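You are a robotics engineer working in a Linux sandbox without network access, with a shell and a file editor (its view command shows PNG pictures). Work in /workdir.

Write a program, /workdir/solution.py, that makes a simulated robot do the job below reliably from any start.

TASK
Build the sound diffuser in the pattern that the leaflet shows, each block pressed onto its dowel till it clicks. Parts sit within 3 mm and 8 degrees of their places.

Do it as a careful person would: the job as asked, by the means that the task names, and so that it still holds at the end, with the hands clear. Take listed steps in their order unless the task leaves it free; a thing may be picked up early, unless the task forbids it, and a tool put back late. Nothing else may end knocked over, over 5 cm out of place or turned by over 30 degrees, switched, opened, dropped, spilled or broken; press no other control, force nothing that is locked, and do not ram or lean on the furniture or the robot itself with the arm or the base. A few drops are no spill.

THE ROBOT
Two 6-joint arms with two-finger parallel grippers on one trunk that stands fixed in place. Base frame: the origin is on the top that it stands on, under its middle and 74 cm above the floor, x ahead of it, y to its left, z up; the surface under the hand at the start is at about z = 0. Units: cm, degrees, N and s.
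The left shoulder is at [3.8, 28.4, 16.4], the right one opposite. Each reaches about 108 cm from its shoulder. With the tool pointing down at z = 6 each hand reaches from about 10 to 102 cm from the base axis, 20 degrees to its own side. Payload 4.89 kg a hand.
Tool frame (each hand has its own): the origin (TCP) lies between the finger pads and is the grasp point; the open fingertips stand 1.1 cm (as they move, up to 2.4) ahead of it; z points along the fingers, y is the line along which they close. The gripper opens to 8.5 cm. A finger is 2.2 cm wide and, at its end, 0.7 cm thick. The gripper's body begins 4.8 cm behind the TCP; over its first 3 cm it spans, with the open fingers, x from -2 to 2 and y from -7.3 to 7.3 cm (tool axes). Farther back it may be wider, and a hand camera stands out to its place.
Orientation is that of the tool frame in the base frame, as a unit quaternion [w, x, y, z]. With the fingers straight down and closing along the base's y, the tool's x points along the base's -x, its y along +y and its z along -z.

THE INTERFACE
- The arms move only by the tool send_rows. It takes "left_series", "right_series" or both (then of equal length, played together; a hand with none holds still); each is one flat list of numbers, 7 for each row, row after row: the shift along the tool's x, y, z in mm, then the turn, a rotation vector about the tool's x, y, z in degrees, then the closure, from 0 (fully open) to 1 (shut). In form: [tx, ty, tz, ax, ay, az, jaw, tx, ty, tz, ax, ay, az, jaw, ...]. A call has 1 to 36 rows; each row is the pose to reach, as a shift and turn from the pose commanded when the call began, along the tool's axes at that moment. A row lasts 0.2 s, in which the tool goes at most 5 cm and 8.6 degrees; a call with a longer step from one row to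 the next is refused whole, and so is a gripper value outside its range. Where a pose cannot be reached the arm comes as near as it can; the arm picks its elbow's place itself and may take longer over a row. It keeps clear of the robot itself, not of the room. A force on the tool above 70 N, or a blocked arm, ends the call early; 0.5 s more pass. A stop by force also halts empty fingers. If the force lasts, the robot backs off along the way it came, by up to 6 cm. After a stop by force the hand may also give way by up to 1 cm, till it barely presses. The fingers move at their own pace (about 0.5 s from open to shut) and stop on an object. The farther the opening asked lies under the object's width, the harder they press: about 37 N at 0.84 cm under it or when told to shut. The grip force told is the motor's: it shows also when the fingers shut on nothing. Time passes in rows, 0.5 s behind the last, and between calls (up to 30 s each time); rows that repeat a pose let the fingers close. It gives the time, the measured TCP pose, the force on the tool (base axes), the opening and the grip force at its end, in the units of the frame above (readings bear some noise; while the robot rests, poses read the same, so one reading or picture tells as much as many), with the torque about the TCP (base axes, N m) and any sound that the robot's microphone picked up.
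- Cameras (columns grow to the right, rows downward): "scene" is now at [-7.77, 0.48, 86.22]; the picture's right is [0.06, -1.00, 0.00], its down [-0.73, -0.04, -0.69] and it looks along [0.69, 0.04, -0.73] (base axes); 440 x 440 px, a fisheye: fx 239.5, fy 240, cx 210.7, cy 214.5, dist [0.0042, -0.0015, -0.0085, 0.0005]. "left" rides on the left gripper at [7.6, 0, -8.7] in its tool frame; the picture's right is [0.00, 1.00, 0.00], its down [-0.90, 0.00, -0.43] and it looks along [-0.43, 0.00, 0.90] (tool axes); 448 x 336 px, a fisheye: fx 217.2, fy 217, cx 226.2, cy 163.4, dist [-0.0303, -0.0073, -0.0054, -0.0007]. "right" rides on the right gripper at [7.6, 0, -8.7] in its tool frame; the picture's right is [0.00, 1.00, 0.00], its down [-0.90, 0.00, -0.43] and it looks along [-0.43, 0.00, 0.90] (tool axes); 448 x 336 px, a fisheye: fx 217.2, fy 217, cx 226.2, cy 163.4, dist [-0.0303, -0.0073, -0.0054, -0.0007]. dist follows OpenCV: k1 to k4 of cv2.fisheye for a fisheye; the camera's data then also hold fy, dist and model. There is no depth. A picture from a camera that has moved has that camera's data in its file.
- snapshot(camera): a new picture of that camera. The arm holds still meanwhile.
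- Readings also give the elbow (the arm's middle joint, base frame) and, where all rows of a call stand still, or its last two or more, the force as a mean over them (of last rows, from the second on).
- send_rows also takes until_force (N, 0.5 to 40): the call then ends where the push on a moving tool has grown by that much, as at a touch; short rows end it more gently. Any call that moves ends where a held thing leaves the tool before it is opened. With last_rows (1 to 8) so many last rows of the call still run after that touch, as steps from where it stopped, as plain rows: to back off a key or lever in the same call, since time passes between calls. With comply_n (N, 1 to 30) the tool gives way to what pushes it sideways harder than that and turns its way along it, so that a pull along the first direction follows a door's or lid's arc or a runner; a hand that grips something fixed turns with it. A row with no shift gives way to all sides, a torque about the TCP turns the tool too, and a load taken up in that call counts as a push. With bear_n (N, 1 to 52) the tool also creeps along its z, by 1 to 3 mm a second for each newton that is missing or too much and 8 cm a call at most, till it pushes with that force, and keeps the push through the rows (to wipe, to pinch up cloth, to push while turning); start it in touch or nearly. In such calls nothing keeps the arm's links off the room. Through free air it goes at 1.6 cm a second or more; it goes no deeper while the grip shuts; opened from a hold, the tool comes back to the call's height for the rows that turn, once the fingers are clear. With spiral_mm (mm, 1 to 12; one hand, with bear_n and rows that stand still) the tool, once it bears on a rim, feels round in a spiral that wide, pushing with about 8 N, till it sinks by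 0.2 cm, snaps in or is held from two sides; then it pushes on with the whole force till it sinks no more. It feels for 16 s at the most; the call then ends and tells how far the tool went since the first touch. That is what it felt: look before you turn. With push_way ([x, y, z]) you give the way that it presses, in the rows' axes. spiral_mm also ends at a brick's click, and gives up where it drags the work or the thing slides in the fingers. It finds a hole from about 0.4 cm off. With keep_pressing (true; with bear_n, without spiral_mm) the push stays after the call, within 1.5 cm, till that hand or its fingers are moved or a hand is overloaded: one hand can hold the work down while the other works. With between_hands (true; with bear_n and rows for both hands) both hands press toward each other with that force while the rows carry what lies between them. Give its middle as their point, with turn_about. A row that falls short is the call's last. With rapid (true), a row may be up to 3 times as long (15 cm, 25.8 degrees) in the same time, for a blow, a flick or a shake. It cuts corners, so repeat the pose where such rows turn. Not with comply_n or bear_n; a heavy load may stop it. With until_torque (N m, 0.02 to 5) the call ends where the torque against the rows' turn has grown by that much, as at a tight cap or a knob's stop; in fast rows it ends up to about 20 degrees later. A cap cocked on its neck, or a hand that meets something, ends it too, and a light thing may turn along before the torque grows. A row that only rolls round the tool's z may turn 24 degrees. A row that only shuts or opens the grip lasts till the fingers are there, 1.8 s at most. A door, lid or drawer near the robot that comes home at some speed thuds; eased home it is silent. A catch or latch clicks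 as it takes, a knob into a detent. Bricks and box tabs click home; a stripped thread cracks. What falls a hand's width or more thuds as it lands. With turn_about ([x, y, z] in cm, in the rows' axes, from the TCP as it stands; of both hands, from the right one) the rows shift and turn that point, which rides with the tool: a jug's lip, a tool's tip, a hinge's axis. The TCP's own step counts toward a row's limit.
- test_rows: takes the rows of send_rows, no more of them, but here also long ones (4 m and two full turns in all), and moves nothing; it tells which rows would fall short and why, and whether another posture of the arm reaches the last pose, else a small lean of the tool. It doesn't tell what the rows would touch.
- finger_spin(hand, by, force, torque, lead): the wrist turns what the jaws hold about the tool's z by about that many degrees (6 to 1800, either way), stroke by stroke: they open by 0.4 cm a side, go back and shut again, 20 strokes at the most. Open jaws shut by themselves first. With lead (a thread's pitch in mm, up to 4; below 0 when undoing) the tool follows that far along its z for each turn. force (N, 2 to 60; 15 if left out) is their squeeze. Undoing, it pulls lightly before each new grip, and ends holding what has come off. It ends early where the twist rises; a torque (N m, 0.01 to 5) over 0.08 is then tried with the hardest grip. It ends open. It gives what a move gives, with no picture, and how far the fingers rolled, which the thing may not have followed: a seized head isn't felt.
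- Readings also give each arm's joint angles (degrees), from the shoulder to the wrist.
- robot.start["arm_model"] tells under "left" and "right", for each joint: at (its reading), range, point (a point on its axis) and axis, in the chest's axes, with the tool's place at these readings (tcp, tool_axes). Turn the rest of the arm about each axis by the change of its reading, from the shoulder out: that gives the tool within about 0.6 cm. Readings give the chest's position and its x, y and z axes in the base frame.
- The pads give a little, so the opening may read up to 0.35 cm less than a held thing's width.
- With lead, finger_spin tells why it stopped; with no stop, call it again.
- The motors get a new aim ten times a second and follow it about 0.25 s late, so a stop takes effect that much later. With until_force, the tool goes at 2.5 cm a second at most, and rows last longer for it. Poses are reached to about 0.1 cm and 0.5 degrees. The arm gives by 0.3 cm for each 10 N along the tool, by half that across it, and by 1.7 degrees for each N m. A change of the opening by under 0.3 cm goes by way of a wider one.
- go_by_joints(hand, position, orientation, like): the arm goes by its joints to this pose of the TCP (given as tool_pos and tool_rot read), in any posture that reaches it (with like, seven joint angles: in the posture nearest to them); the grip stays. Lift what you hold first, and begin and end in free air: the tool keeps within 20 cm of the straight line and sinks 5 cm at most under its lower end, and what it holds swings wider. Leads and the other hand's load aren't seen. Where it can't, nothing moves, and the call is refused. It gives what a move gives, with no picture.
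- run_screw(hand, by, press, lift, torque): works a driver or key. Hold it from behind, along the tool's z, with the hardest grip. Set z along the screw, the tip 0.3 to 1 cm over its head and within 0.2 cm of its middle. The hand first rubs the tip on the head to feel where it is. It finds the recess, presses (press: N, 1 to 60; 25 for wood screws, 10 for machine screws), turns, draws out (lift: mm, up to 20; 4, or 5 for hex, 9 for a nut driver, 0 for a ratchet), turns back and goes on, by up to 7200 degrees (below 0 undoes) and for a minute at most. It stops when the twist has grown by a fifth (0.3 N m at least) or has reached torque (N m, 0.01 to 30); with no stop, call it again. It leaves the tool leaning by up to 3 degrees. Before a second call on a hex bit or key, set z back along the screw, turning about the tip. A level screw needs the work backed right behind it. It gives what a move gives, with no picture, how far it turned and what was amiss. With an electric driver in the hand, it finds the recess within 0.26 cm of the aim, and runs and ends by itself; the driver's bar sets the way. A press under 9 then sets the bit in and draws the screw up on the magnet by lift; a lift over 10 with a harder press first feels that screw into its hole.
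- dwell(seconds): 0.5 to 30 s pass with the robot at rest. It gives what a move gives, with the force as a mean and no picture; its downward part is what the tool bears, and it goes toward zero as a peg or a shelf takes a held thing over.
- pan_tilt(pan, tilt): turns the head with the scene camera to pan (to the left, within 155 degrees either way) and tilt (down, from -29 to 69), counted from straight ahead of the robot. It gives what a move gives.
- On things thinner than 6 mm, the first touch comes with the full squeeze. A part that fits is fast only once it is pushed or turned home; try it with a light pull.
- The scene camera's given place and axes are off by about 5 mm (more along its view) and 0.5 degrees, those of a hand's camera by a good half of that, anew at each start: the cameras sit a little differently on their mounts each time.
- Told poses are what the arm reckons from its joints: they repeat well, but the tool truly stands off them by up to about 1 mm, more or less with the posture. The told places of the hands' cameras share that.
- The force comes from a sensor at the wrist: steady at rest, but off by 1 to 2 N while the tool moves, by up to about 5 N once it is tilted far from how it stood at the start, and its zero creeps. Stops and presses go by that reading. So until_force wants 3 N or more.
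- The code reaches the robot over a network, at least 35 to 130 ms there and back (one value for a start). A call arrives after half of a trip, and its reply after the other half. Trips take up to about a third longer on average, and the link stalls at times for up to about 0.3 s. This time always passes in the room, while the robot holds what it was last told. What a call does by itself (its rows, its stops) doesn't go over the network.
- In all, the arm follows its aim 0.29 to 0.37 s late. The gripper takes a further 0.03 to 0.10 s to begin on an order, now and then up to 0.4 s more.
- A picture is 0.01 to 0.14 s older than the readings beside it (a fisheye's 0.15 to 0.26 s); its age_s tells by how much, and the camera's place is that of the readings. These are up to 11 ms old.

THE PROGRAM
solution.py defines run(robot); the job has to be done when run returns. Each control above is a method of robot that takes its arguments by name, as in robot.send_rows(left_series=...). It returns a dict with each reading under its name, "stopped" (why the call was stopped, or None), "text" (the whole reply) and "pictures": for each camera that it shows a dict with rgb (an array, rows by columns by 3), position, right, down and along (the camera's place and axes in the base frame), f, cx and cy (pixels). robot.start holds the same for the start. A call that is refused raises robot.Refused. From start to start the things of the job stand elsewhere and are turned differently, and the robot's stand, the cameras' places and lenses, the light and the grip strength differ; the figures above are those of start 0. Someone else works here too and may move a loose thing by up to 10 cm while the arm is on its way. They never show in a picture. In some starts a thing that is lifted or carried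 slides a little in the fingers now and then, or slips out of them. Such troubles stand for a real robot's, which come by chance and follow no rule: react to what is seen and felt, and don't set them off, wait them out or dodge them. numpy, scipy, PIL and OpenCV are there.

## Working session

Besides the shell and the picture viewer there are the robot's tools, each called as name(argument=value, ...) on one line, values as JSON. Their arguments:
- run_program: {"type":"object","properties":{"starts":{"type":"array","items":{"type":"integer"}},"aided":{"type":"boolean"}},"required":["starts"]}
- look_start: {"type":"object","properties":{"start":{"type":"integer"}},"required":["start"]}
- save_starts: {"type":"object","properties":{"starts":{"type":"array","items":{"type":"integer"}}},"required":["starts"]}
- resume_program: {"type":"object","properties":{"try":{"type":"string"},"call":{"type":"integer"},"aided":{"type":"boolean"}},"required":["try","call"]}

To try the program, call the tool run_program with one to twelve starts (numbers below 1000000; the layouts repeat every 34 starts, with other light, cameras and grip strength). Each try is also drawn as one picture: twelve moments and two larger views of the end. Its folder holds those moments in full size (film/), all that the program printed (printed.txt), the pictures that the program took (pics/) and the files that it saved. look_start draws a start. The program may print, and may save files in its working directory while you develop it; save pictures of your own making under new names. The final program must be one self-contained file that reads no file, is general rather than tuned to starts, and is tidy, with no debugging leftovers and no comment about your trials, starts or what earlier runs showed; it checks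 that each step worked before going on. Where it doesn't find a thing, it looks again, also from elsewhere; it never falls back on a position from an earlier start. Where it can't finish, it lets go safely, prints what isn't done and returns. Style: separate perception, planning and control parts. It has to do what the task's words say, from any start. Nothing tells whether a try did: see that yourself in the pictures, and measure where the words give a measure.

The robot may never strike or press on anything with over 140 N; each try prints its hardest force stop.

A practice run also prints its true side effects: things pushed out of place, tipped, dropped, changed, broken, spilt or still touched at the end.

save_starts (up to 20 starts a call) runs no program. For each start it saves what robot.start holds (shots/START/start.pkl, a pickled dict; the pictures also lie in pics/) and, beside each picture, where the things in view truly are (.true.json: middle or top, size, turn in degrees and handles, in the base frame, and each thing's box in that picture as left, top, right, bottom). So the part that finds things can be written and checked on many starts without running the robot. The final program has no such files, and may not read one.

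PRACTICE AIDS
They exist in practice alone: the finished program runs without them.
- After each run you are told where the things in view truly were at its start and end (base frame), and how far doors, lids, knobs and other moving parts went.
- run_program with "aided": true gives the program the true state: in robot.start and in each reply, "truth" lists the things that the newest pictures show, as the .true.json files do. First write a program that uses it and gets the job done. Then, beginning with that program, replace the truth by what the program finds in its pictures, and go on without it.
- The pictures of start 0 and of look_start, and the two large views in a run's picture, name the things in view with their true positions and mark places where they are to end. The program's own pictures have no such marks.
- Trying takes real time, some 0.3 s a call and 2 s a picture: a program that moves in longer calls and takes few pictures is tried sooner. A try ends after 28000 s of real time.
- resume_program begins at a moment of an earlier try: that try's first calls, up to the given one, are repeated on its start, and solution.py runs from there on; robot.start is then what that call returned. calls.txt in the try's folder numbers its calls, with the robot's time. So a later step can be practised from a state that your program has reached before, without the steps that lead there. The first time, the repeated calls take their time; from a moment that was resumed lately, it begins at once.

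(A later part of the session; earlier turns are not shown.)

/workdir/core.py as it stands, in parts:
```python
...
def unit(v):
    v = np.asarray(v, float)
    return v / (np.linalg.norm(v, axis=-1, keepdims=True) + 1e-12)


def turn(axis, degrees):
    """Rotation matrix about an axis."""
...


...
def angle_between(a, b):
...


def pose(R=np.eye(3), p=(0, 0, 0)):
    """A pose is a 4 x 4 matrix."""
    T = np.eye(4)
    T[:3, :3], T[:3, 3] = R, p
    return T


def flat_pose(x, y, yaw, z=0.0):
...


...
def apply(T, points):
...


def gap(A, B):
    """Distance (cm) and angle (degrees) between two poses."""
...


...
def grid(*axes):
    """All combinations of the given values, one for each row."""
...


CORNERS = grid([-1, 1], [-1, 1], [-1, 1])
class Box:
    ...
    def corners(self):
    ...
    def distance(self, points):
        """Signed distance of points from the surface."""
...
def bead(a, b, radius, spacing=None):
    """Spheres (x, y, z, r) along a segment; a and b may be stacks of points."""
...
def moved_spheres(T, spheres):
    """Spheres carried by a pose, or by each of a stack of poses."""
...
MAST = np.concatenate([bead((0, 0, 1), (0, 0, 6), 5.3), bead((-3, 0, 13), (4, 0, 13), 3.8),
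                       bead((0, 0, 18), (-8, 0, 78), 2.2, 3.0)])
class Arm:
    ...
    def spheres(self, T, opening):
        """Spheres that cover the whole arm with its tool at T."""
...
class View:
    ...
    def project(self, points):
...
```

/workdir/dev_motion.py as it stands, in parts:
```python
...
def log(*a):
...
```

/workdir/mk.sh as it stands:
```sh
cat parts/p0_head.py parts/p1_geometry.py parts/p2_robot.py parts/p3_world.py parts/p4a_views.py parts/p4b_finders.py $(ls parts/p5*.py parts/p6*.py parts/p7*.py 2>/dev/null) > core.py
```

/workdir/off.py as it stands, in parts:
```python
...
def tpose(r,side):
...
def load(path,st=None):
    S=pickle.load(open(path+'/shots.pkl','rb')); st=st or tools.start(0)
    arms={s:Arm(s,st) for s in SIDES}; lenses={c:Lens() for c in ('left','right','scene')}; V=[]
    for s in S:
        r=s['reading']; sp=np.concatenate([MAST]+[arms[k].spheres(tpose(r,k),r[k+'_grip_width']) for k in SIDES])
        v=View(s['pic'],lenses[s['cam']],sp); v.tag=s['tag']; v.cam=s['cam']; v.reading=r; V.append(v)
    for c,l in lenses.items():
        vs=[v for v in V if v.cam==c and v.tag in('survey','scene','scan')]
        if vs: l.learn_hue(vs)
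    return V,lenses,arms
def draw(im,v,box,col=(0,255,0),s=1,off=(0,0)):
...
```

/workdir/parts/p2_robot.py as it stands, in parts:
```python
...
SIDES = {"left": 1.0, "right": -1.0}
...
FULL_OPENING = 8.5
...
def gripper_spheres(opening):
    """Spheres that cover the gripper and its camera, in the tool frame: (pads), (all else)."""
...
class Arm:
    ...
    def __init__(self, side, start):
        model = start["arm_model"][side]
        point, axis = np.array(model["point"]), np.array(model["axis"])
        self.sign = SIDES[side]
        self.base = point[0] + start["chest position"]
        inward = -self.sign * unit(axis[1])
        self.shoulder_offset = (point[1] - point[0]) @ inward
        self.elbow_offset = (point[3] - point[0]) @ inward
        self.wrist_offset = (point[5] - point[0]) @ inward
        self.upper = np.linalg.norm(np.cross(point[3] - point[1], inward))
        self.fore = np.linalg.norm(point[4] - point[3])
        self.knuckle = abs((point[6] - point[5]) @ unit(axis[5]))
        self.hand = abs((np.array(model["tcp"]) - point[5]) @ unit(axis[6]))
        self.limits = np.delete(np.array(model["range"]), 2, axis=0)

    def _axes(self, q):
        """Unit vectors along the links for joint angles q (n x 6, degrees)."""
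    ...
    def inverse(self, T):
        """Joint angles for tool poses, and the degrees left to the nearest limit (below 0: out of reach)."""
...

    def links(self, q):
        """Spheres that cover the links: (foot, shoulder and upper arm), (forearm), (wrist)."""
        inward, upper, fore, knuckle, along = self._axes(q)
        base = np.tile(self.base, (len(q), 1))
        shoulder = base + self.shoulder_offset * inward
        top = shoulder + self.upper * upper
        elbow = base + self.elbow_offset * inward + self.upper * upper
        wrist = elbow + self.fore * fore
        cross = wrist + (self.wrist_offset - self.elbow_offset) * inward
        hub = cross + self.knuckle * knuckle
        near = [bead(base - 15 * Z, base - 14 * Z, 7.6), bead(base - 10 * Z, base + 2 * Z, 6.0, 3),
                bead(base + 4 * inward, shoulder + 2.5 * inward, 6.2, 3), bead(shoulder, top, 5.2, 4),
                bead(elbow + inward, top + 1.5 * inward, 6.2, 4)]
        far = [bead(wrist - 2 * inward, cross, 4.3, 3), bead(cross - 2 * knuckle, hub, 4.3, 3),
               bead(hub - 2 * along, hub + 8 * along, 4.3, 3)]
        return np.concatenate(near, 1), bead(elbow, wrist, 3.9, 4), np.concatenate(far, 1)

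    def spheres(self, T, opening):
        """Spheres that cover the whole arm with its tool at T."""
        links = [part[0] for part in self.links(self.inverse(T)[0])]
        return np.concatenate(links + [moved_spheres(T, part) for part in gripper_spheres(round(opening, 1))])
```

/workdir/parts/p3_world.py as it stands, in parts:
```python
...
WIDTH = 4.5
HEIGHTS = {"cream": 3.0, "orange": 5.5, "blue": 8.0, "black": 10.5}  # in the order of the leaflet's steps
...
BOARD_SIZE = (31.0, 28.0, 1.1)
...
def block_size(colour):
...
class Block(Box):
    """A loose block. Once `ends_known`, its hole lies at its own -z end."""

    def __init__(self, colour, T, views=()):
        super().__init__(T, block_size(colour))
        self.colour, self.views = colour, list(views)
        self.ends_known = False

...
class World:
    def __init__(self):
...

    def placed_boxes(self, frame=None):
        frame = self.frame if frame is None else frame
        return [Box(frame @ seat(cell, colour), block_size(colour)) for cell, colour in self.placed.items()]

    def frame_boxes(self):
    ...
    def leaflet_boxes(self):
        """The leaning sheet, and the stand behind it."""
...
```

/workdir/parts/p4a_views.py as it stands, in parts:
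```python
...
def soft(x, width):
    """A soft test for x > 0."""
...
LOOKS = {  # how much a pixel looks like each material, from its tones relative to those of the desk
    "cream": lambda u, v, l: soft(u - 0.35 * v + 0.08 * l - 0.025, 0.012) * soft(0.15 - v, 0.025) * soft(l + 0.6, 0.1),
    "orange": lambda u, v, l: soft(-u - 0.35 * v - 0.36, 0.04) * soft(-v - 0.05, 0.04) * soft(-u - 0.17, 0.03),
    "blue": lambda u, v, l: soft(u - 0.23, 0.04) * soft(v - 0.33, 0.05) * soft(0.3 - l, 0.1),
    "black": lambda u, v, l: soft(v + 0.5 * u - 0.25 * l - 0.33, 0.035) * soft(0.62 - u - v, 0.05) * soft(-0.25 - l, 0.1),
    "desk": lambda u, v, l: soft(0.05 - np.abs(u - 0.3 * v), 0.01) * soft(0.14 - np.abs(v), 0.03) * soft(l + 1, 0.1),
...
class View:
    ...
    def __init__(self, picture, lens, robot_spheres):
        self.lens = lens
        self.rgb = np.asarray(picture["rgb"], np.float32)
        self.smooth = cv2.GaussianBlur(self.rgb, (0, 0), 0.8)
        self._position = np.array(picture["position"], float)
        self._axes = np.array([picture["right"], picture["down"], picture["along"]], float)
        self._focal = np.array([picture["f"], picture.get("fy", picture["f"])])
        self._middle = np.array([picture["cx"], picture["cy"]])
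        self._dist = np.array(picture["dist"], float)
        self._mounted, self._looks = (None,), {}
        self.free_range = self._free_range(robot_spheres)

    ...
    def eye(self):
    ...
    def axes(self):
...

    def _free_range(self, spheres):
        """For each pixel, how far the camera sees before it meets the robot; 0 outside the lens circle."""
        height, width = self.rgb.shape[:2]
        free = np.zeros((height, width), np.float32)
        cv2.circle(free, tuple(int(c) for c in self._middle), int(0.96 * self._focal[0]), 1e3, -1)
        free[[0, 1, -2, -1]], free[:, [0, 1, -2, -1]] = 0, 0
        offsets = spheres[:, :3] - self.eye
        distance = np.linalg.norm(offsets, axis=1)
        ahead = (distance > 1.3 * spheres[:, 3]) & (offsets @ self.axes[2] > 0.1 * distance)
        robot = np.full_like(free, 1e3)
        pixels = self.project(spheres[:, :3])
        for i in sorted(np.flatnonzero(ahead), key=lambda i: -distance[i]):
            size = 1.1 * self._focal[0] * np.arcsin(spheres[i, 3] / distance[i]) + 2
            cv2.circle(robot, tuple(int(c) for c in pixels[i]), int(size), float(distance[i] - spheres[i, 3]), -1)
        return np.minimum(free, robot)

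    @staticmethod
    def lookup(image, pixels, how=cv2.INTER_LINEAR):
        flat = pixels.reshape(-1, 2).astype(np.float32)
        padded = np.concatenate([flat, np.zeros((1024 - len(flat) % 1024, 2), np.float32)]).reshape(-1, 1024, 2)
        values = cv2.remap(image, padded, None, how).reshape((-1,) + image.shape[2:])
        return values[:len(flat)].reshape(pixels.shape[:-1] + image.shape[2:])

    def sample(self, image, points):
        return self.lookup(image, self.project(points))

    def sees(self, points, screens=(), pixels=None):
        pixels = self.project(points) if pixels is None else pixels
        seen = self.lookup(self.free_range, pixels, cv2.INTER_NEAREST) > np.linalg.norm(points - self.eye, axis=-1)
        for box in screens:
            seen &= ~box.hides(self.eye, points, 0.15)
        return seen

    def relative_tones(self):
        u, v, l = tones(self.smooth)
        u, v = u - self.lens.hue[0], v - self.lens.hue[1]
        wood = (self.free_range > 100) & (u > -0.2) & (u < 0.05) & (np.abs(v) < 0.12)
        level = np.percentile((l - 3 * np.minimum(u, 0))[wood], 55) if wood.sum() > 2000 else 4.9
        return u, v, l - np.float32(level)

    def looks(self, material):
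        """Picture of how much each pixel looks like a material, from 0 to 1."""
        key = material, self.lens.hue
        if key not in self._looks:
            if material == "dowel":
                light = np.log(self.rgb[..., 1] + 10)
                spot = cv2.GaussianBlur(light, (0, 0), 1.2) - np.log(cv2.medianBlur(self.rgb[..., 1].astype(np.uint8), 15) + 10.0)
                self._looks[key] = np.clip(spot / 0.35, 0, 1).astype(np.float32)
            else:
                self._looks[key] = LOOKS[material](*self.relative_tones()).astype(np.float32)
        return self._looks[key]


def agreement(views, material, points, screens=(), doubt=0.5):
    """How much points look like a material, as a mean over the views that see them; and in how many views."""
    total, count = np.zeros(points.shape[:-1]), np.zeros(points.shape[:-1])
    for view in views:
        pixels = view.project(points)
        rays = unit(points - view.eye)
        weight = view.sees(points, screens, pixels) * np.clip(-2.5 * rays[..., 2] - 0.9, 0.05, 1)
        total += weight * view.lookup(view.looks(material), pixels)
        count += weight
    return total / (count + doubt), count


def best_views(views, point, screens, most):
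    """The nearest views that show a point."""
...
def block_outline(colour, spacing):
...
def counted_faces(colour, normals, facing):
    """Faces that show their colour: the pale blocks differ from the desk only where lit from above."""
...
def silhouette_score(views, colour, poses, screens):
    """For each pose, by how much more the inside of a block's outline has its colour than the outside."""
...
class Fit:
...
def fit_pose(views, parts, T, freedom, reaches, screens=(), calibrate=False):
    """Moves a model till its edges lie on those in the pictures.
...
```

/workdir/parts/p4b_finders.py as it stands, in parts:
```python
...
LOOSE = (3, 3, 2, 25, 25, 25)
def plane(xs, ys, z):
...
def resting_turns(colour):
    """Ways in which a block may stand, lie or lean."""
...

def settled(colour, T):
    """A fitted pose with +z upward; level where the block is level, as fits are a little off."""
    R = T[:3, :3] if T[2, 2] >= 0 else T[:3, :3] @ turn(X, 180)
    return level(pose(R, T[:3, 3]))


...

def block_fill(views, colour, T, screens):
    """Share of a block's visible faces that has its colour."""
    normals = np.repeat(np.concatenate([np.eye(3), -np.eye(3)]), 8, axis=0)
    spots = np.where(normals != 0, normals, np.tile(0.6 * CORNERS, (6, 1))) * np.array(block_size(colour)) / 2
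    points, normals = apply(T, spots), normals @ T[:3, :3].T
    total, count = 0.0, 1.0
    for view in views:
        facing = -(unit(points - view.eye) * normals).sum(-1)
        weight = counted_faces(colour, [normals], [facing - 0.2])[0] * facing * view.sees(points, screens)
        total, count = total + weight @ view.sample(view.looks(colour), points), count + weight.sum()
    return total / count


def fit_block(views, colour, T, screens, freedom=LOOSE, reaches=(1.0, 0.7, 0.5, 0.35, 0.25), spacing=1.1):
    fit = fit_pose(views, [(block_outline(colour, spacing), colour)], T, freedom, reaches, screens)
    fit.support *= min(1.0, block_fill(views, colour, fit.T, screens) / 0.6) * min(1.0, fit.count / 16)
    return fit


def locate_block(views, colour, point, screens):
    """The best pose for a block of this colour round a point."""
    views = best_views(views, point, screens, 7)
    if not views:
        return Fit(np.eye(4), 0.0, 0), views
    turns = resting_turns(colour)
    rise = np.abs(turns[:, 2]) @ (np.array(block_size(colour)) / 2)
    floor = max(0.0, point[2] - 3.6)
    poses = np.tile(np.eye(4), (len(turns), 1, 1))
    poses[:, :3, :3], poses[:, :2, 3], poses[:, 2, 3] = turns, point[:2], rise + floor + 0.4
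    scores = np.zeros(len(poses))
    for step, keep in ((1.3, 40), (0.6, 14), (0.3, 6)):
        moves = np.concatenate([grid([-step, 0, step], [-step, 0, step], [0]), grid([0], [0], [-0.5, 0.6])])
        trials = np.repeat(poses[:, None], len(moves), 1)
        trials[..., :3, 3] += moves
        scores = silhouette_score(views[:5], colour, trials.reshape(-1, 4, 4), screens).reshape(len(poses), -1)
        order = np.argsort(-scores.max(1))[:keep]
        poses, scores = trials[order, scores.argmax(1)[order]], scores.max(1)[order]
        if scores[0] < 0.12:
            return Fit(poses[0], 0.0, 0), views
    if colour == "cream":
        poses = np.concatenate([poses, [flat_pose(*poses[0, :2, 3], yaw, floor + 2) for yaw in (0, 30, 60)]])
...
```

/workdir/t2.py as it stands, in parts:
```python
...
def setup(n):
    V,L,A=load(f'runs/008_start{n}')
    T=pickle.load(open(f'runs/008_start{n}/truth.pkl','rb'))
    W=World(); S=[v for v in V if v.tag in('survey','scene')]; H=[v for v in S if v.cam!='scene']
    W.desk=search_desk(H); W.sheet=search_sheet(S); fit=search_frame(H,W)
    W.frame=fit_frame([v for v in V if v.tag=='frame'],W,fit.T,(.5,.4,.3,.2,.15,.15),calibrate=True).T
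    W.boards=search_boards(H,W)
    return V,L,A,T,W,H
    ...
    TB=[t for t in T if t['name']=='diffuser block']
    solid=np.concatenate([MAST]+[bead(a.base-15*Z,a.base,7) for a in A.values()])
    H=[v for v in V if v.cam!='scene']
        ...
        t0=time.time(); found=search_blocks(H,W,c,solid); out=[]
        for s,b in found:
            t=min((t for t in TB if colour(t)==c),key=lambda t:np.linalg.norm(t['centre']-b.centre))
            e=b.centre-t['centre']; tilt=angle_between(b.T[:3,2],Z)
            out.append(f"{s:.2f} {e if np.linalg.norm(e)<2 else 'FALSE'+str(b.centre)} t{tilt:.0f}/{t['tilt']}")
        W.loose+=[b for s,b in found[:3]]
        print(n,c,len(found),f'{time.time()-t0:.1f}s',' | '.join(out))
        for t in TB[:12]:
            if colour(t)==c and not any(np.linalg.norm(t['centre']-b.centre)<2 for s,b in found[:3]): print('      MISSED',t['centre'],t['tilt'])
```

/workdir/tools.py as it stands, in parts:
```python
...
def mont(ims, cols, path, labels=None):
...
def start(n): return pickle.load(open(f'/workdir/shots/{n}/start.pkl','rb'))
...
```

View /workdir/v/a.png

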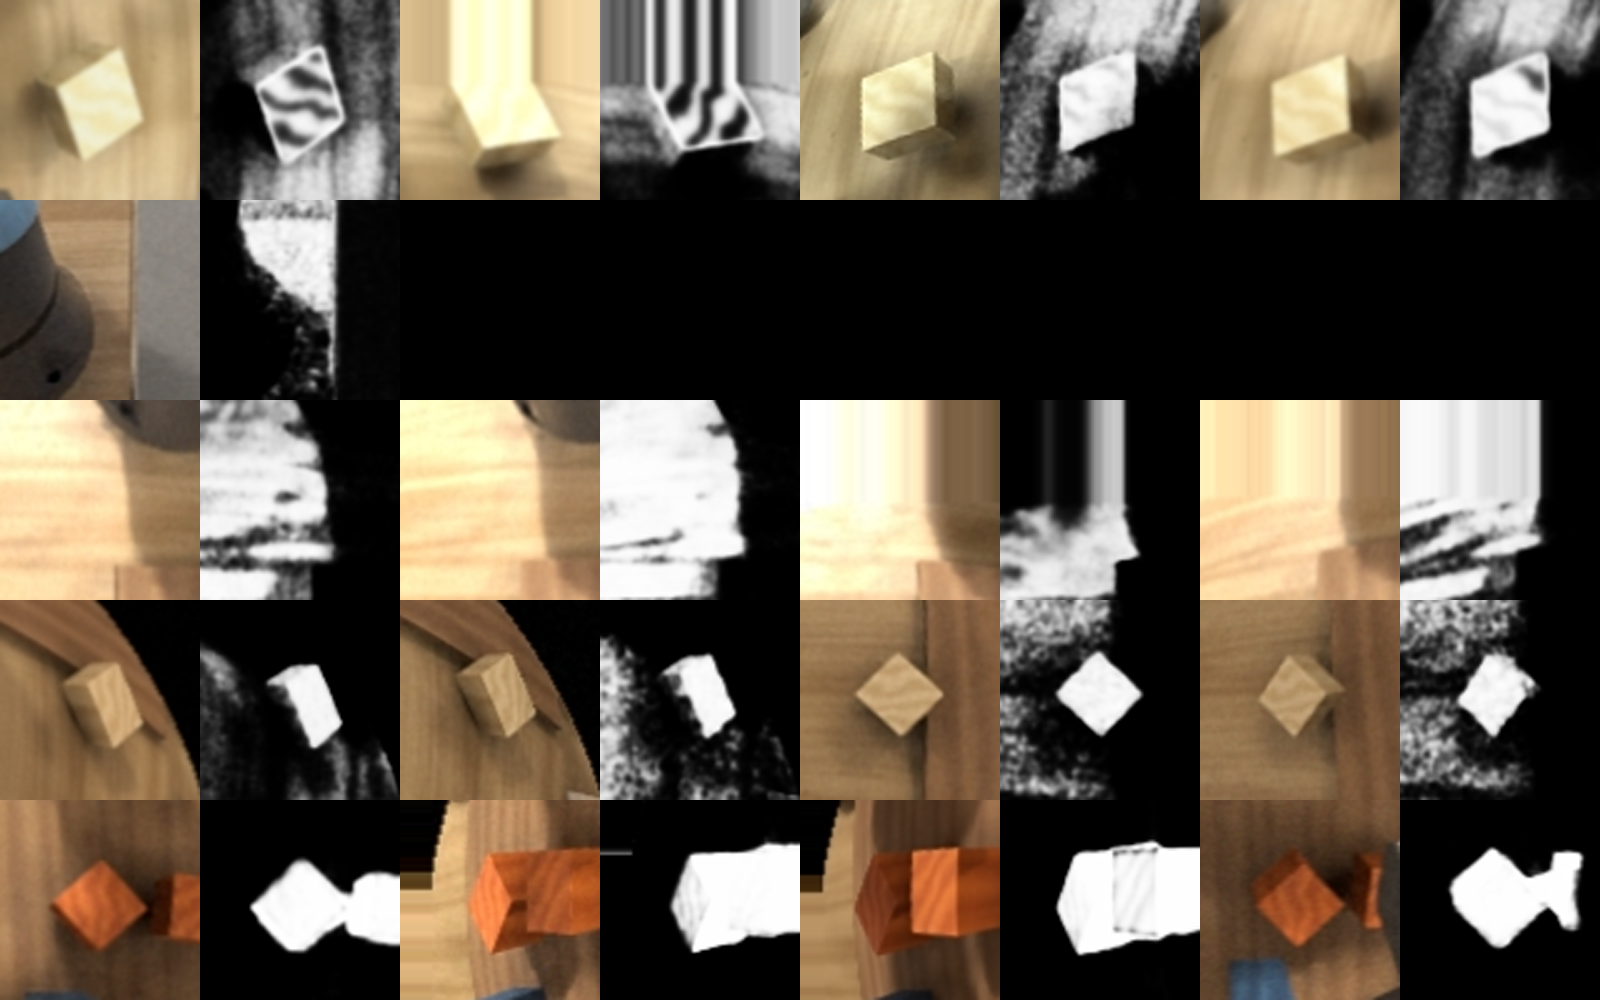

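```bash
cd /workdir && python3 - <<'E'
import re
p='parts/p4a_views.py'; s=open(p).read()
old=s[s.index("    def looks(self, material):"):s.index("def agreement(")]
new='''    def _brighter_than_around(self, blur, window):
        green = self.rgb[..., 1]
        around = cv2.medianBlur(green.astype(np.uint8), int(window) | 1)
        return np.log(cv2.GaussianBlur(green, (0, 0), blur) + 10) - np.log(around + np.float32(10))

    def looks(self, material):
        """Picture of how much each pixel looks like a material, from 0 to 1."""
        key = material, self.lens.hue
        if key not in self._looks:
            if material == "dowel":
                likeness = np.clip(self._brighter_than_around(1.2, 15) / 0.35, 0, 1)
            else:
                likeness = LOOKS[material](*self.relative_tones())
            if material == "cream":
                glare = soft(self.smooth[..., 0] - 248, 2) * soft(self.smooth[..., 1] - 228, 4)
                window = np.clip(2.8 * WIDTH * self._focal[0] / max(self.eye[2] - 3, 1), 21, 201)
                likeness = np.maximum(likeness, glare) * (0.45 + 0.55 * soft(self._brighter_than_around(1.2, window) - 0.08, 0.02))
            self._looks[key] = likeness.astype(np.float32)
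        return self._looks[key]


'''
s=s.replace(old,new); open(p,'w').write(s)

p='parts/p4b_finders.py'; s=open(p).read()
old=s[s.index("def block_fill("):]
new='''def block_fill(views, colour, T, screens):
    """Share of a block's visible faces that has its colour, and how much of them is seen."""
    normals = np.repeat(np.concatenate([np.eye(3), -np.eye(3)]), 8, axis=0)
    spots = np.where(normals != 0, normals, np.tile(0.6 * CORNERS, (6, 1))) * np.array(block_size(colour)) / 2
    points, normals = apply(T, spots), normals @ T[:3, :3].T
    total, seen, whole = 0.0, 1e-3, 1e-2
    for view in views:
        facing = -(unit(points - view.eye) * normals).sum(-1)
        weight = counted_faces(colour, [normals], [facing - 0.2])[0] * facing
        whole += weight.sum()
        weight = weight * view.sees(points, screens)
        total, seen = total + weight @ view.sample(view.looks(colour), points), seen + weight.sum()
    return total / seen, seen / whole


def fit_block(views, colour, T, screens, reaches=(1.0, 0.7, 0.5, 0.35, 0.25), spacing=1.1):
    fit = fit_pose(views, [(block_outline(colour, spacing), colour)], T, LOOSE, reaches, screens)
    fit.support *= min(1.0, block_fill(views, colour, fit.T, screens)[0] / 0.6) * min(1.0, fit.count / 16)
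    if colour == "cream":
        fit.support *= np.clip(silhouette_score(views, colour, fit.T[None], screens)[0] / 0.3, 0, 1)
    return fit


def refit_block(views, colour, T, screens):
    """Fits a block from a pose that is nearly right; the squat ones may rest on another face than was thought."""
    turns = [np.eye(3)] + ([turn(X, 90), turn(Y, 90)] if abs(HEIGHTS[colour] - WIDTH) < 2 else [])
    fits = [fit_block(views, colour, T @ pose(R), screens, (0.8, 0.6, 0.4, 0.3, 0.25), 0.7) for R in turns]
    fits[0].support += 0.02
    return max(fits, key=lambda fit: fit.support)


def locate_block(views, colour, point, screens):
    """The best pose for a block of this colour round a point."""
    turns = resting_turns(colour)
    rise = np.abs(turns[:, 2]) @ (np.array(block_size(colour)) / 2)
    floor = max(0.0, point[2] - 3.6)
    poses = np.tile(np.eye(4), (len(turns), 1, 1))
    poses[:, :3, :3], poses[:, :2, 3], poses[:, 2, 3] = turns, point[:2], rise + floor + 0.4
    for step, keep in ((1.3, 40), (0.6, 14), (0.3, 6)):
        moves = np.concatenate([grid([-step, 0, step], [-step, 0, step], [0]), grid([0], [0], [-0.5, 0.6])])
        trials = np.repeat(poses[:, None], len(moves), 1)
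        trials[..., :3, 3] += moves
        scores = silhouette_score(views[:5], colour, trials.reshape(-1, 4, 4), screens).reshape(len(poses), -1)
        order = np.argsort(-scores.max(1))[:keep]
        poses = trials[order, scores.argmax(1)[order]]
        if scores.max() < 0.12:
            return Fit(poses[0], 0.0, 0)
    if colour == "cream":
        poses = np.concatenate([poses, [flat_pose(*poses[0, :2, 3], yaw, floor + 2) for yaw in (0, 30, 60)]])
    fit = max((fit_block(views, colour, T, screens) for T in poses), key=lambda fit: fit.support)
    return refit_block(views, colour, fit.T, screens) if fit.support > 0.2 else fit


def could_rest(block, world, others):
    """Whether a block may truly be there: on the desk or on something, and inside nothing."""
    things = others + world.screens() + world.frame_boxes() + world.leaflet_boxes()[1:]
    core, lowest = apply(block.T, 0.5 * CORNERS * block.half), block.corners()[:, 2].min()
    outline = apply(block.T, block_outline(block.colour, 1.1).points)
    borne = lowest < BOARD_SIZE[2] + 0.9 or any(box.distance(outline).min() < 0.7 for box in things)
    return (borne and lowest > -0.9 and world.on_desk(block.centre, -0.5)
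            and all(box.distance(core).min() > 0 for box in things))


def colour_peaks(views, world, colour, region):
    """Places where the views agree on a block's colour, best first."""
    xs, ys = (np.arange(*span, 0.75) for span in region)
    layers = [(xs, ys, 3.5)]
    if world.frame is not None:
        over_frame = [axis[np.abs(axis - middle) < 15] for axis, middle in zip((xs, ys), world.frame[:2, 3])]
        tallest = max((HEIGHTS[placed] for placed in world.placed.values()), default=1.2)
        layers += [(*over_frame, z) for z in np.arange(6, tallest + 6, 2.5) if min(map(len, over_frame))]
    peaks = []
    for layer in layers:
        points = plane(*layer)
        filled = agreement(views, colour, points, world.leaflet_boxes()[:1])[0]
        score = ndimage.uniform_filter(filled, 4) - (0.7 * ndimage.uniform_filter(filled, 14) if colour == "cream" else 0)
        score = ndimage.gaussian_filter(score, 1.2) * world.on_desk(points, 0.5)
        for box in world.screens() + world.leaflet_boxes()[1:]:
            score[box.distance(points) < 0.8] = 0
        high = (score == ndimage.maximum_filter(score, 5)) & (score > (0.1 if colour == "cream" else 0.3))
        peaks += [(value - 0.01 * point[2], *point) for value, point in zip(score[high], points[high])]
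    return [np.array(peak[1:]) for peak in sorted(peaks, reverse=True)]


def search_blocks(views, world, colour, fixtures, region=((3, 80), (-76, 76))):
    """Blocks of one colour besides those that the world knows, best first; fixtures are the robot's fixed spheres."""
    def clear_of_robot(point):
        return (np.linalg.norm(fixtures[:, :3] - point, axis=1) > fixtures[:, 3] + 1.5).all()

    found = []
    for point in list(filter(clear_of_robot, colour_peaks(views, world, colour, region)))[:9]:
        screens = world.screens() + found
        near = best_views(views, point, screens, 7)
        if near and all(block.distance(point) > 0.8 for block in found):
            fit = locate_block(near, colour, point, screens)
            block = Block(colour, settled(fit.T), fit.support, near)
            if fit.support > 0.42 and clear_of_robot(block.centre) and could_rest(block, world, found):
                found.append(block)
    return sorted(found, key=lambda block: -block.support)


def seems_gone(view, block, screens):
    """Whether a picture shows the block's place well, but not the block."""
    fill, seen = block_fill([view], block.colour, block.T, screens)
    if seen < 0.7 or np.linalg.norm(view.eye - block.centre) > 36 or angle_between(view.eye - block.centre, Z) > 50:
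        return False
    fit = fit_block([view], block.colour, block.T, screens, (0.7, 0.5, 0.3))
    return fill < 0.2 or (fit.count >= 16 and (fit.support < 0.3 or gap(fit.T, block.T)[0] > 1.3))


def hole_contrast(view, block, end, screens):
    """By how much the middle of an end face (+1 or -1) is darker than the ring round it; None if not seen well."""
    face = block.T @ pose(p=(0, 0, end * block.half[2]))
    around = np.radians(np.arange(0, 360, 30))
    ring = np.stack([np.cos(around), np.sin(around), 0 * around], -1)
    middles = grid(np.arange(-0.3, 0.31, 0.1), np.arange(-0.3, 0.31, 0.1), [0])[:, None]
    to_eye = view.eye - face[:3, 3]
    if (angle_between(to_eye, end * face[:3, 2]) > 58 or np.linalg.norm(to_eye) > 27
            or not view.sees(apply(face, ring), screens).all()):
        return None
    light = np.log(view.smooth.mean(-1) + 4)
    inner, outer = (view.sample(light, apply(face, middles + radius * ring)) for radius in (0.22, 0.85))
    return float((np.percentile(outer, 20, axis=1) - inner.mean(1)).max())


def fit_held(view, colour, T):
    """Fits the block in the fingers, where it can only slide along the pads or swing about the line between them."""
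    def fit_from(start, reaches):
        return fit_pose([view], [(block_outline(colour, 0.35), colour)], start, (0.6, 0.06, 0.6, 0.6, 6, 0.6), reaches)

    best = fit_from(T, (0.35, 0.25, 0.15, 0.1))
    if best.support < 0.6:
        for x, z, pitch in grid([-0.7, 0, 0.7], [-1.2, -0.4, 0.4], [-14, 0, 14]):
            fit = fit_from(T @ pose(turn(Y, pitch), (x, 0, z)), (0.8, 0.6, 0.4, 0.25, 0.15, 0.1))
            if fit.support > best.support + 0.08 and fit.count > 0.5 * best.count:
                best = fit
    return best
'''
s=s.replace(old,new)
s=s.replace('def settled(colour, T):','def settled(T):')
open(p,'w').write(s)

p='parts/p3_world.py'; s=open(p).read()
s=s.replace('''    def __init__(self, colour, T, views=()):
        super().__init__(T, block_size(colour))
        self.colour, self.views = colour, list(views)
''','''    def __init__(self, colour, T, support=1.0, views=()):
        super().__init__(T, block_size(colour))
        self.colour, self.support, self.views = colour, support, list(views)
''')
s=s.replace('''    def placed_boxes(self, frame=None):''','''    def on_desk(self, points, inset):
        right, left = self.desk or (-99, 99)
        return (points[..., 1] > right + inset) & (points[..., 1] < left + 6 - inset)

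    def placed_boxes(self, frame=None):''')
open(p,'w').write(s)
s=open('t2.py').read()
s=s.replace("for s,b in found:","for b in found:\n            s=b.support").replace("b for s,b in found[:3]","b for b in found[:3]").replace("for s,b in found[:3])","for b in found[:3])")
s=s.replace("solid=np.concatenate([MAST]+[bead(a.base-15*Z,a.base,7) for a in A.values()])","solid=np.concatenate([MAST]+[bead(a.base-15*Z,a.base,7.5) for a in A.values()])")
s=s.replace("[v for v in V if v.tag=='frame'],W","[v for v in V if v.cam!='scene'],W")
s=s.replace("{e if np.linalg.norm(e)<2 else 'FALSE'+str(b.centre)}","{round(np.linalg.norm(e),1) if np.linalg.norm(e)<2 else 'FALSE'+str(b.centre)}")
open('t2.py','w').write(s)
E
sh mk.sh; (python3 t2.py 1 2 7 10 11 > /tmp/a 2>&1 & python3 t2.py 16 20 24 25 28 > /tmp/b 2>&1; wait; cat /tmp/a /tmp/b)
```

```text
1 orange 3 1.4s 0.99 0.2 t0/0 | 0.96 0.2 t0/0 | 0.90 0.2 t90/90
1 blue 3 1.1s 0.98 0.1 t0/0 | 0.91 0.1 t0/0 | 0.80 0.2 t90/90
1 black 3 3.1s 0.95 0.1 t0/0 | 0.94 0.2 t0/0 | 0.85 0.2 t0/0
1 cream 4 4.0s 0.95 0.2 t0/0 | 0.91 0.2 t18/19 | 0.80 0.1 t0/0 | 0.61 FALSE[18.   -0.82  3.9 ] t76/0
2 orange 3 1.3s 1.00 0.6 t17/17 | 0.94 0.2 t90/90 | 0.90 0.2 t0/0
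2 blue 3 1.4s 0.95 0.2 t68/68 | 0.91 0.1 t0/0 | 0.89 0.1 t0/0
2 black 3 2.8s 0.96 0.0 t0/0 | 0.80 0.1 t0/0 | 0.74 0.2 t90/90
      MISSED [20.2, -37.1, 6.4] 0
2 cream 3 3.9s 0.95 0.1 t0/0 | 0.84 0.1 t0/0 | 0.73 0.1 t0/0
7 orange 3 1.1s 0.82 0.0 t0/0 | 0.78 0.2 t0/0 | 0.73 0.4 t0/0
7 blue 3 1.5s 0.73 0.4 t83/97 | 0.73 0.1 t90/90 | 0.65 0.3 t0/0
7 black 3 2.5s 0.78 0.6 t90/90 | 0.75 0.1 t78/77 | 0.66 0.1 t0/0
7 cream 3 3.2s 0.83 0.1 t0/0 | 0.66 1.0 t17/16 | 0.61 0.2 t0/0
10 orange 3 1.3s 0.88 0.1 t0/0 | 0.86 0.2 t0/0 | 0.83 0.0 t0/0
10 blue 3 1.4s 0.94 0.3 t0/0 | 0.91 0.1 t56/56 | 0.88 0.1 t0/0
10 black 4 2.5s 0.97 0.2 t0/0 | 0.95 0.2 t0/0 | 0.71 0.1 t0/0 | 0.50 FALSE[ 9.55 33.48  5.06] t16/0
10 cream 3 3.1s 0.87 0.0 t18/19 | 0.86 0.1 t0/0 | 0.68 0.7 t0/0
11 orange 3 1.1s 0.91 0.0 t0/0 | 0.89 0.1 t0/0 | 0.77 0.1 t0/0
11 blue 3 1.1s 0.98 0.2 t0/0 | 0.92 0.1 t0/0 | 0.87 0.1 t17/17
11 black 3 1.7s 0.97 0.1 t0/0 | 0.96 0.3 t0/0 | 0.90 0.2 t0/0
11 cream 3 3.2s 0.89 0.2 t0/0 | 0.79 0.2 t0/0 | 0.79 0.2 t15/17
16 orange 3 1.2s 0.97 0.1 t0/0 | 0.91 0.2 t0/0 | 0.82 0.2 t17/18
16 blue 3 1.5s 0.99 0.0 t90/90 | 0.97 0.3 t0/0 | 0.94 0.1 t0/0
16 black 3 2.4s 0.98 0.1 t0/0 | 0.93 0.2 t71/71 | 0.90 0.2 t90/90
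16 cream 3 3.5s 0.98 0.1 t0/0 | 0.92 0.1 t0/0 | 0.82 0.1 t0/0
20 orange 3 1.2s 0.93 0.2 t22/22 | 0.90 0.2 t0/0 | 0.81 0.2 t17/18
20 blue 3 1.4s 0.94 0.0 t15/15 | 0.90 0.2 t19/19 | 0.82 0.2 t0/0
20 black 3 2.5s 0.93 0.3 t90/90 | 0.91 0.4 t0/0 | 0.84 0.1 t90/90
20 cream 3 3.7s 0.97 0.3 t0/0 | 0.87 0.1 t0/0 | 0.82 0.1 t0/0
24 orange 3 1.1s 0.91 0.2 t0/0 | 0.90 0.1 t0/0 | 0.87 0.2 t0/0
24 blue 3 1.1s 0.95 0.0 t90/90 | 0.93 0.1 t0/0 | 0.92 0.1 t0/0
24 black 4 2.8s 0.98 0.1 t0/0 | 0.78 FALSE[14.39 36.05  5.24] t53/0 | 0.77 0.2 t0/0 | 0.66 0.1 t90/90
24 cream 3 2.7s 0.96 0.1 t0/0 | 0.90 0.2 t0/0 | 0.89 0.0 t16/17
25 orange 3 1.0s 0.92 0.2 t0/0 | 0.91 0.1 t12/12 | 0.87 0.2 t17/18
25 blue 3 1.3s 0.99 0.1 t90/90 | 0.96 0.1 t0/0 | 0.88 0.1 t11/12
25 black 3 1.4s 0.98 0.4 t90/90 | 0.98 0.3 t0/0 | 0.97 0.1 t90/90
25 cream 3 3.5s 0.90 0.1 t0/0 | 0.85 0.2 t0/0 | 0.78 0.1 t11/13
28 orange 3 1.0s 0.86 0.2 t0/0 | 0.73 0.2 t0/0 | 0.67 0.2 t0/0
28 blue 3 1.0s 0.88 0.1 t0/0 | 0.81 0.3 t90/90 | 0.80 0.1 t13/13
28 black 3 2.6s 0.95 0.1 t0/0 | 0.94 0.1 t0/0 | 0.67 0.1 t0/0
28 cream 3 3.8s 0.75 0.2 t13/13 | 0.66 0.2 t0/0 | 0.64 0.9 t0/0
```

```bash
cd /workdir && cat > t4.py <<'E'
from t2 import *
ims=[]
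for n,c,p in ((24,'black',(14.39,36.05,5.2)),(10,'black',(9.55,33.5,5)),(1,'cream',(18,-.8,3.9))):
    V,L,A,T,W,H=setup(n); H=[v for v in V if v.cam!='scene']
    solid=np.concatenate([MAST]+[bead(a.base-15*Z,a.base,7.5) for a in A.values()])
    b=min(search_blocks(H,W,c,solid),key=lambda b:np.linalg.norm(b.centre-p))
    print(len(b.views),[round(block_fill([v],c,b.T,[])[0],2) for v in b.views])
    for k in range(4):
        if k>=len(b.views): ims+=[np.zeros((200,200,3),np.uint8)]*2; continue
        v=b.views[k]; cc=v.project(b.centre)
        for im in (draw(v.rgb.astype(np.uint8),v,b),np.dstack([v.looks(c)*255,v.looks(c)*255,(v.free_range<100)*255])): ims.append(tools.up(cv2.getRectSubPix(im.astype(np.uint8),(130,130),tuple(map(float,cc))),1.6))
tools.mont(ims,8,'v/a.png')
E
python3 t4.py
```

```text
1 [np.float64(0.95)]
4 [np.float64(0.0), np.float64(0.35), np.float64(0.74), np.float64(0.6)]
7 [np.float64(0.84), np.float64(0.84), np.float64(0.85), np.float64(0.6), np.float64(0.81), np.float64(0.84), np.float64(0.81)]
```

View /workdir/v/a.png

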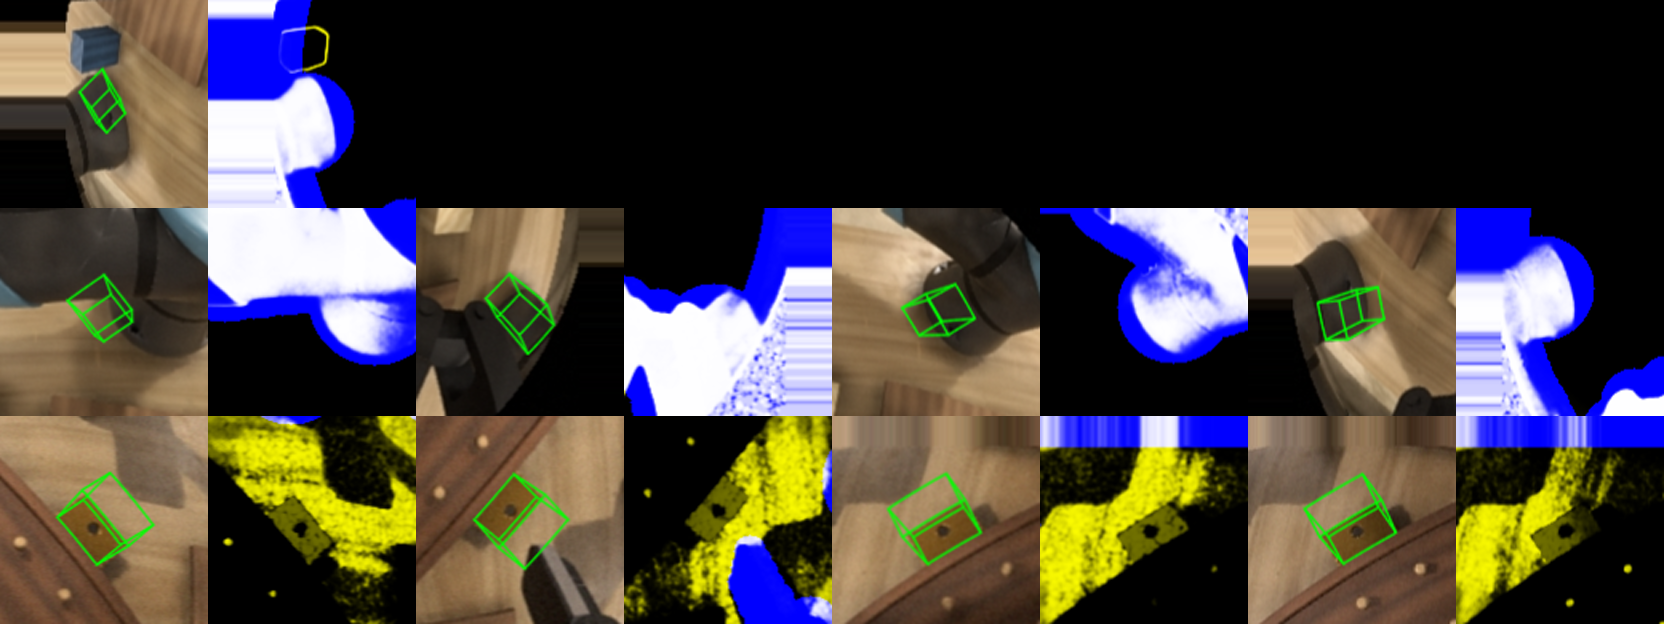

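```bash
cd /workdir && python3 - <<'E'
p='parts/p4a_views.py'; s=open(p).read()
old=s[s.index("    def _free_range(self, spheres):"):s.index("    @staticmethod\n    def lookup")]
new='''    def _clear_pixels(self, spheres):
        """1 where the picture shows the room, 0 on the robot and outside the lens circle."""
        clear = np.zeros(self.rgb.shape[:2], np.uint8)
        cv2.circle(clear, tuple(int(c) for c in self._middle), int(0.96 * self._focal[0]), 1, -1)
        clear[[0, 1, -2, -1]], clear[:, [0, 1, -2, -1]] = 0, 0
        offsets = spheres[:, :3] - self.eye
        distance = np.linalg.norm(offsets, axis=1)
        ahead = (distance > 1.3 * spheres[:, 3]) & (offsets @ self.axes[2] > 0.1 * distance)
        sizes = 1.1 * self._focal[0] * np.arcsin(spheres[ahead, 3] / distance[ahead]) + 2
        for pixel, size in zip(self.project(spheres[ahead, :3]), sizes):
            cv2.circle(clear, tuple(int(c) for c in pixel), int(size), 0, -1)
        return clear

'''
s=s.replace(old,new).replace("self.free_range = self._free_range(robot_spheres)","self.clear = self._clear_pixels(robot_spheres)")
s=s.replace("seen = self.lookup(self.free_range, pixels, cv2.INTER_NEAREST) > np.linalg.norm(points - self.eye, axis=-1)","seen = self.lookup(self.clear, pixels, cv2.INTER_NEAREST) > 0")
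s=s.replace("(self.free_range > 100)","(self.clear > 0)")
s=s.replace('soft(0.15 - v, 0.025) * soft(l + 0.6, 0.1),','soft(0.19 - np.abs(v + 0.04), 0.025) * soft(l + 0.6, 0.1),')
open(p,'w').write(s)

p='parts/p2_robot.py'; s=open(p).read()
old=s[s.index("    def links(self, q):"):]
new='''    def links(self, q):
        """Spheres that cover the links: (shoulder housing), (upper arm), (forearm), (wrist)."""
        inward, upper, fore, knuckle, along = self._axes(q)
        base = np.tile(self.base, (len(q), 1))
        shoulder = base + self.shoulder_offset * inward
        top = shoulder + self.upper * upper
        elbow = base + self.elbow_offset * inward + self.upper * upper
        wrist = elbow + self.fore * fore
        cross = wrist + (self.wrist_offset - self.elbow_offset) * inward
        hub = cross + self.knuckle * knuckle
        groups = ([bead(base + 4 * inward, shoulder + 2.3 * inward, 6.2, 3), bead(shoulder - 3 * Z, shoulder - 4.5 * Z, 4.2)],
                  [bead(shoulder + 8 * upper, top, 5.2, 4), bead(elbow + inward, top + 1.5 * inward, 6.2, 4)],
                  [bead(elbow, wrist, 3.9, 4)],
                  [bead(wrist - 2 * inward, cross, 4.3, 3), bead(cross - 2 * knuckle, hub, 4.3, 3),
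                   bead(hub - 2 * along, hub + 8 * along, 4.3, 3)])
        return [np.concatenate(group, 1) for group in groups]

    def spheres(self, poses, opening):
        """Spheres that cover all that moves of the arm, for each of the tool's poses."""
        poses = np.reshape(poses, (-1, 4, 4))
        hand = moved_spheres(poses, np.concatenate(gripper_spheres(round(opening, 1))))
        return np.concatenate(self.links(self.inverse(poses)[0]) + [hand], 1)


@dataclass
class Hand:
    T: np.ndarray  # the commanded pose
    opening: float = FULL_OPENING
    block: object = None  # what it holds
    grasp: np.ndarray = None  # the tool's pose in that block's axes
'''
s=s.replace(old,new)
s=s.replace('''        self.limits = np.delete(np.array(model["range"]), 2, axis=0)
''','''        self.limits = np.clip(np.delete(np.array(model["range"]), 2, axis=0), -360, [[360]] * 5 + [[176]])
        self.limits[5, 0] = -176
        self.foot = np.concatenate([bead(self.base - 15 * Z, self.base - 14 * Z, 7.6), bead(self.base - 10 * Z, self.base + 2 * Z, 6.0, 3)])
''')
s=s.replace('''np.clip(np.delete(np.array(model["range"]), 2, axis=0), -360, [[360]] * 5 + [[176]])
        self.limits[5, 0] = -176''','''np.delete(np.array(model["range"], float), 2, axis=0)
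        self.limits[5] = -176, 176  # keeps the wrist from winding up''')
open(p,'w').write(s)
s=open('off.py').read()
s=s.replace("[arms[k].spheres(tpose(r,k),r[k+'_grip_width']) for k in SIDES]","[arms[k].spheres(tpose(r,k),r[k+'_grip_width'])[0] for k in SIDES]+[a.foot for a in arms.values()]")
open('off.py','w').write(s)
E
sh mk.sh; python3 -c "
import tools,numpy as np
s=tools.start(0); print(s['arm_model']['left']['range'],s['arm_model']['right']['range']); print(s.keys())
for n in range(34):
    s=tools.start(n); print(n,s['left_joint angles'][0],s['right_joint angles'][0],s['left_tool_pos'],s['right_tool_pos'], s['left_joint angles'][6],s['right_joint angles'][6], s['arm_model']['left']['point'][0], s['chest position']) if n in(0,4,17,20,24,27) else 0
"; (python3 t2.py 1 2 7 10 11 > /tmp/a 2>&1 & python3 t2.py 16 20 24 25 28 > /tmp/b 2>&1; wait; cat /tmp/a /tmp/b | grep -E "FALSE|MISS|Error")
```

```text
[[-170.0, 170.0], [-95.0, 112.0], [0.0, 0.0], [2.0, 164.0], [-66.0, 273.0], [-170.0, 170.0], [-175.0, 175.0]] [[-170.0, 170.0], [-95.0, 112.0], [0.0, 0.0], [2.0, 164.0], [-66.0, 273.0], [-170.0, 170.0], [-175.0, 175.0]]
dict_keys(['stopped', 'text', 't', 'left_tool_pos', 'left_tool_rot', 'left_ft_force', 'left_ft_torque', 'left_grip_width', 'left_grip_force', 'left_joint angles', 'left_elbow', 'right_tool_pos', 'right_tool_rot', 'right_ft_force', 'right_ft_torque', 'right_grip_width', 'right_grip_force', 'right_joint angles', 'right_elbow', 'chest position', 'chest axes', 'head pan, tilt', 'pictures', 'arm_model'])
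0 9.3 -4.8 [52.07, 20.78, 29.51] [58.73, -33.04, 29.43] 9.3 -4.8 [6.0, 42.0, 0.0] [0.0, -0.01, 16.4]
4 22.6 -85.5 [55.68, 6.73, 32.49] [22.28, -78.26, 34.96] 22.5 -85.5 [6.0, 42.0, 0.0] [0.0, -0.03, 16.41]
17 -25.5 20.7 [60.56, 53.12, 27.97] [55.36, -9.04, 28.34] -25.7 20.7 [6.0, 42.0, 0.0] [-0.03, 0.01, 16.39]
20 34.6 -10.8 [47.45, -2.85, 27.19] [22.67, -31.53, 33.26] 34.6 -10.8 [6.0, 42.0, 0.0] [-0.01, 0.0, 16.41]
24 -50.1 0.3 [40.23, 61.99, 35.73] [65.34, -28.27, 25.74] -50.1 0.5 [6.0, 42.0, 0.0] [-0.0, -0.01, 16.4]
27 -38.2 -13.6 [43.0, 54.02, 36.46] [53.06, -39.57, 26.48] -38.2 -13.6 [6.0, 42.0, 0.0] [-0.02, 0.0, 16.4]
1 cream 4 3.8s 0.96 0.2 t0/0 | 0.91 0.2 t18/19 | 0.81 0.1 t0/0 | 0.48 FALSE[17.    0.28  3.96] t7/0
      MISSED [20.2, -37.1, 6.4] 0
11 cream 4 3.1s 0.89 0.2 t0/0 | 0.79 0.2 t0/0 | 0.79 0.2 t15/17 | 0.78 FALSE[  4.84 -52.     2.57] t88/0
28 cream 3 4.4s 0.74 0.2 t13/13 | 0.66 0.2 t0/0 | 0.62 FALSE[37.67 -0.25  3.86] t73/0
      MISSED [39.8, 0.3, 1.5] 0
```

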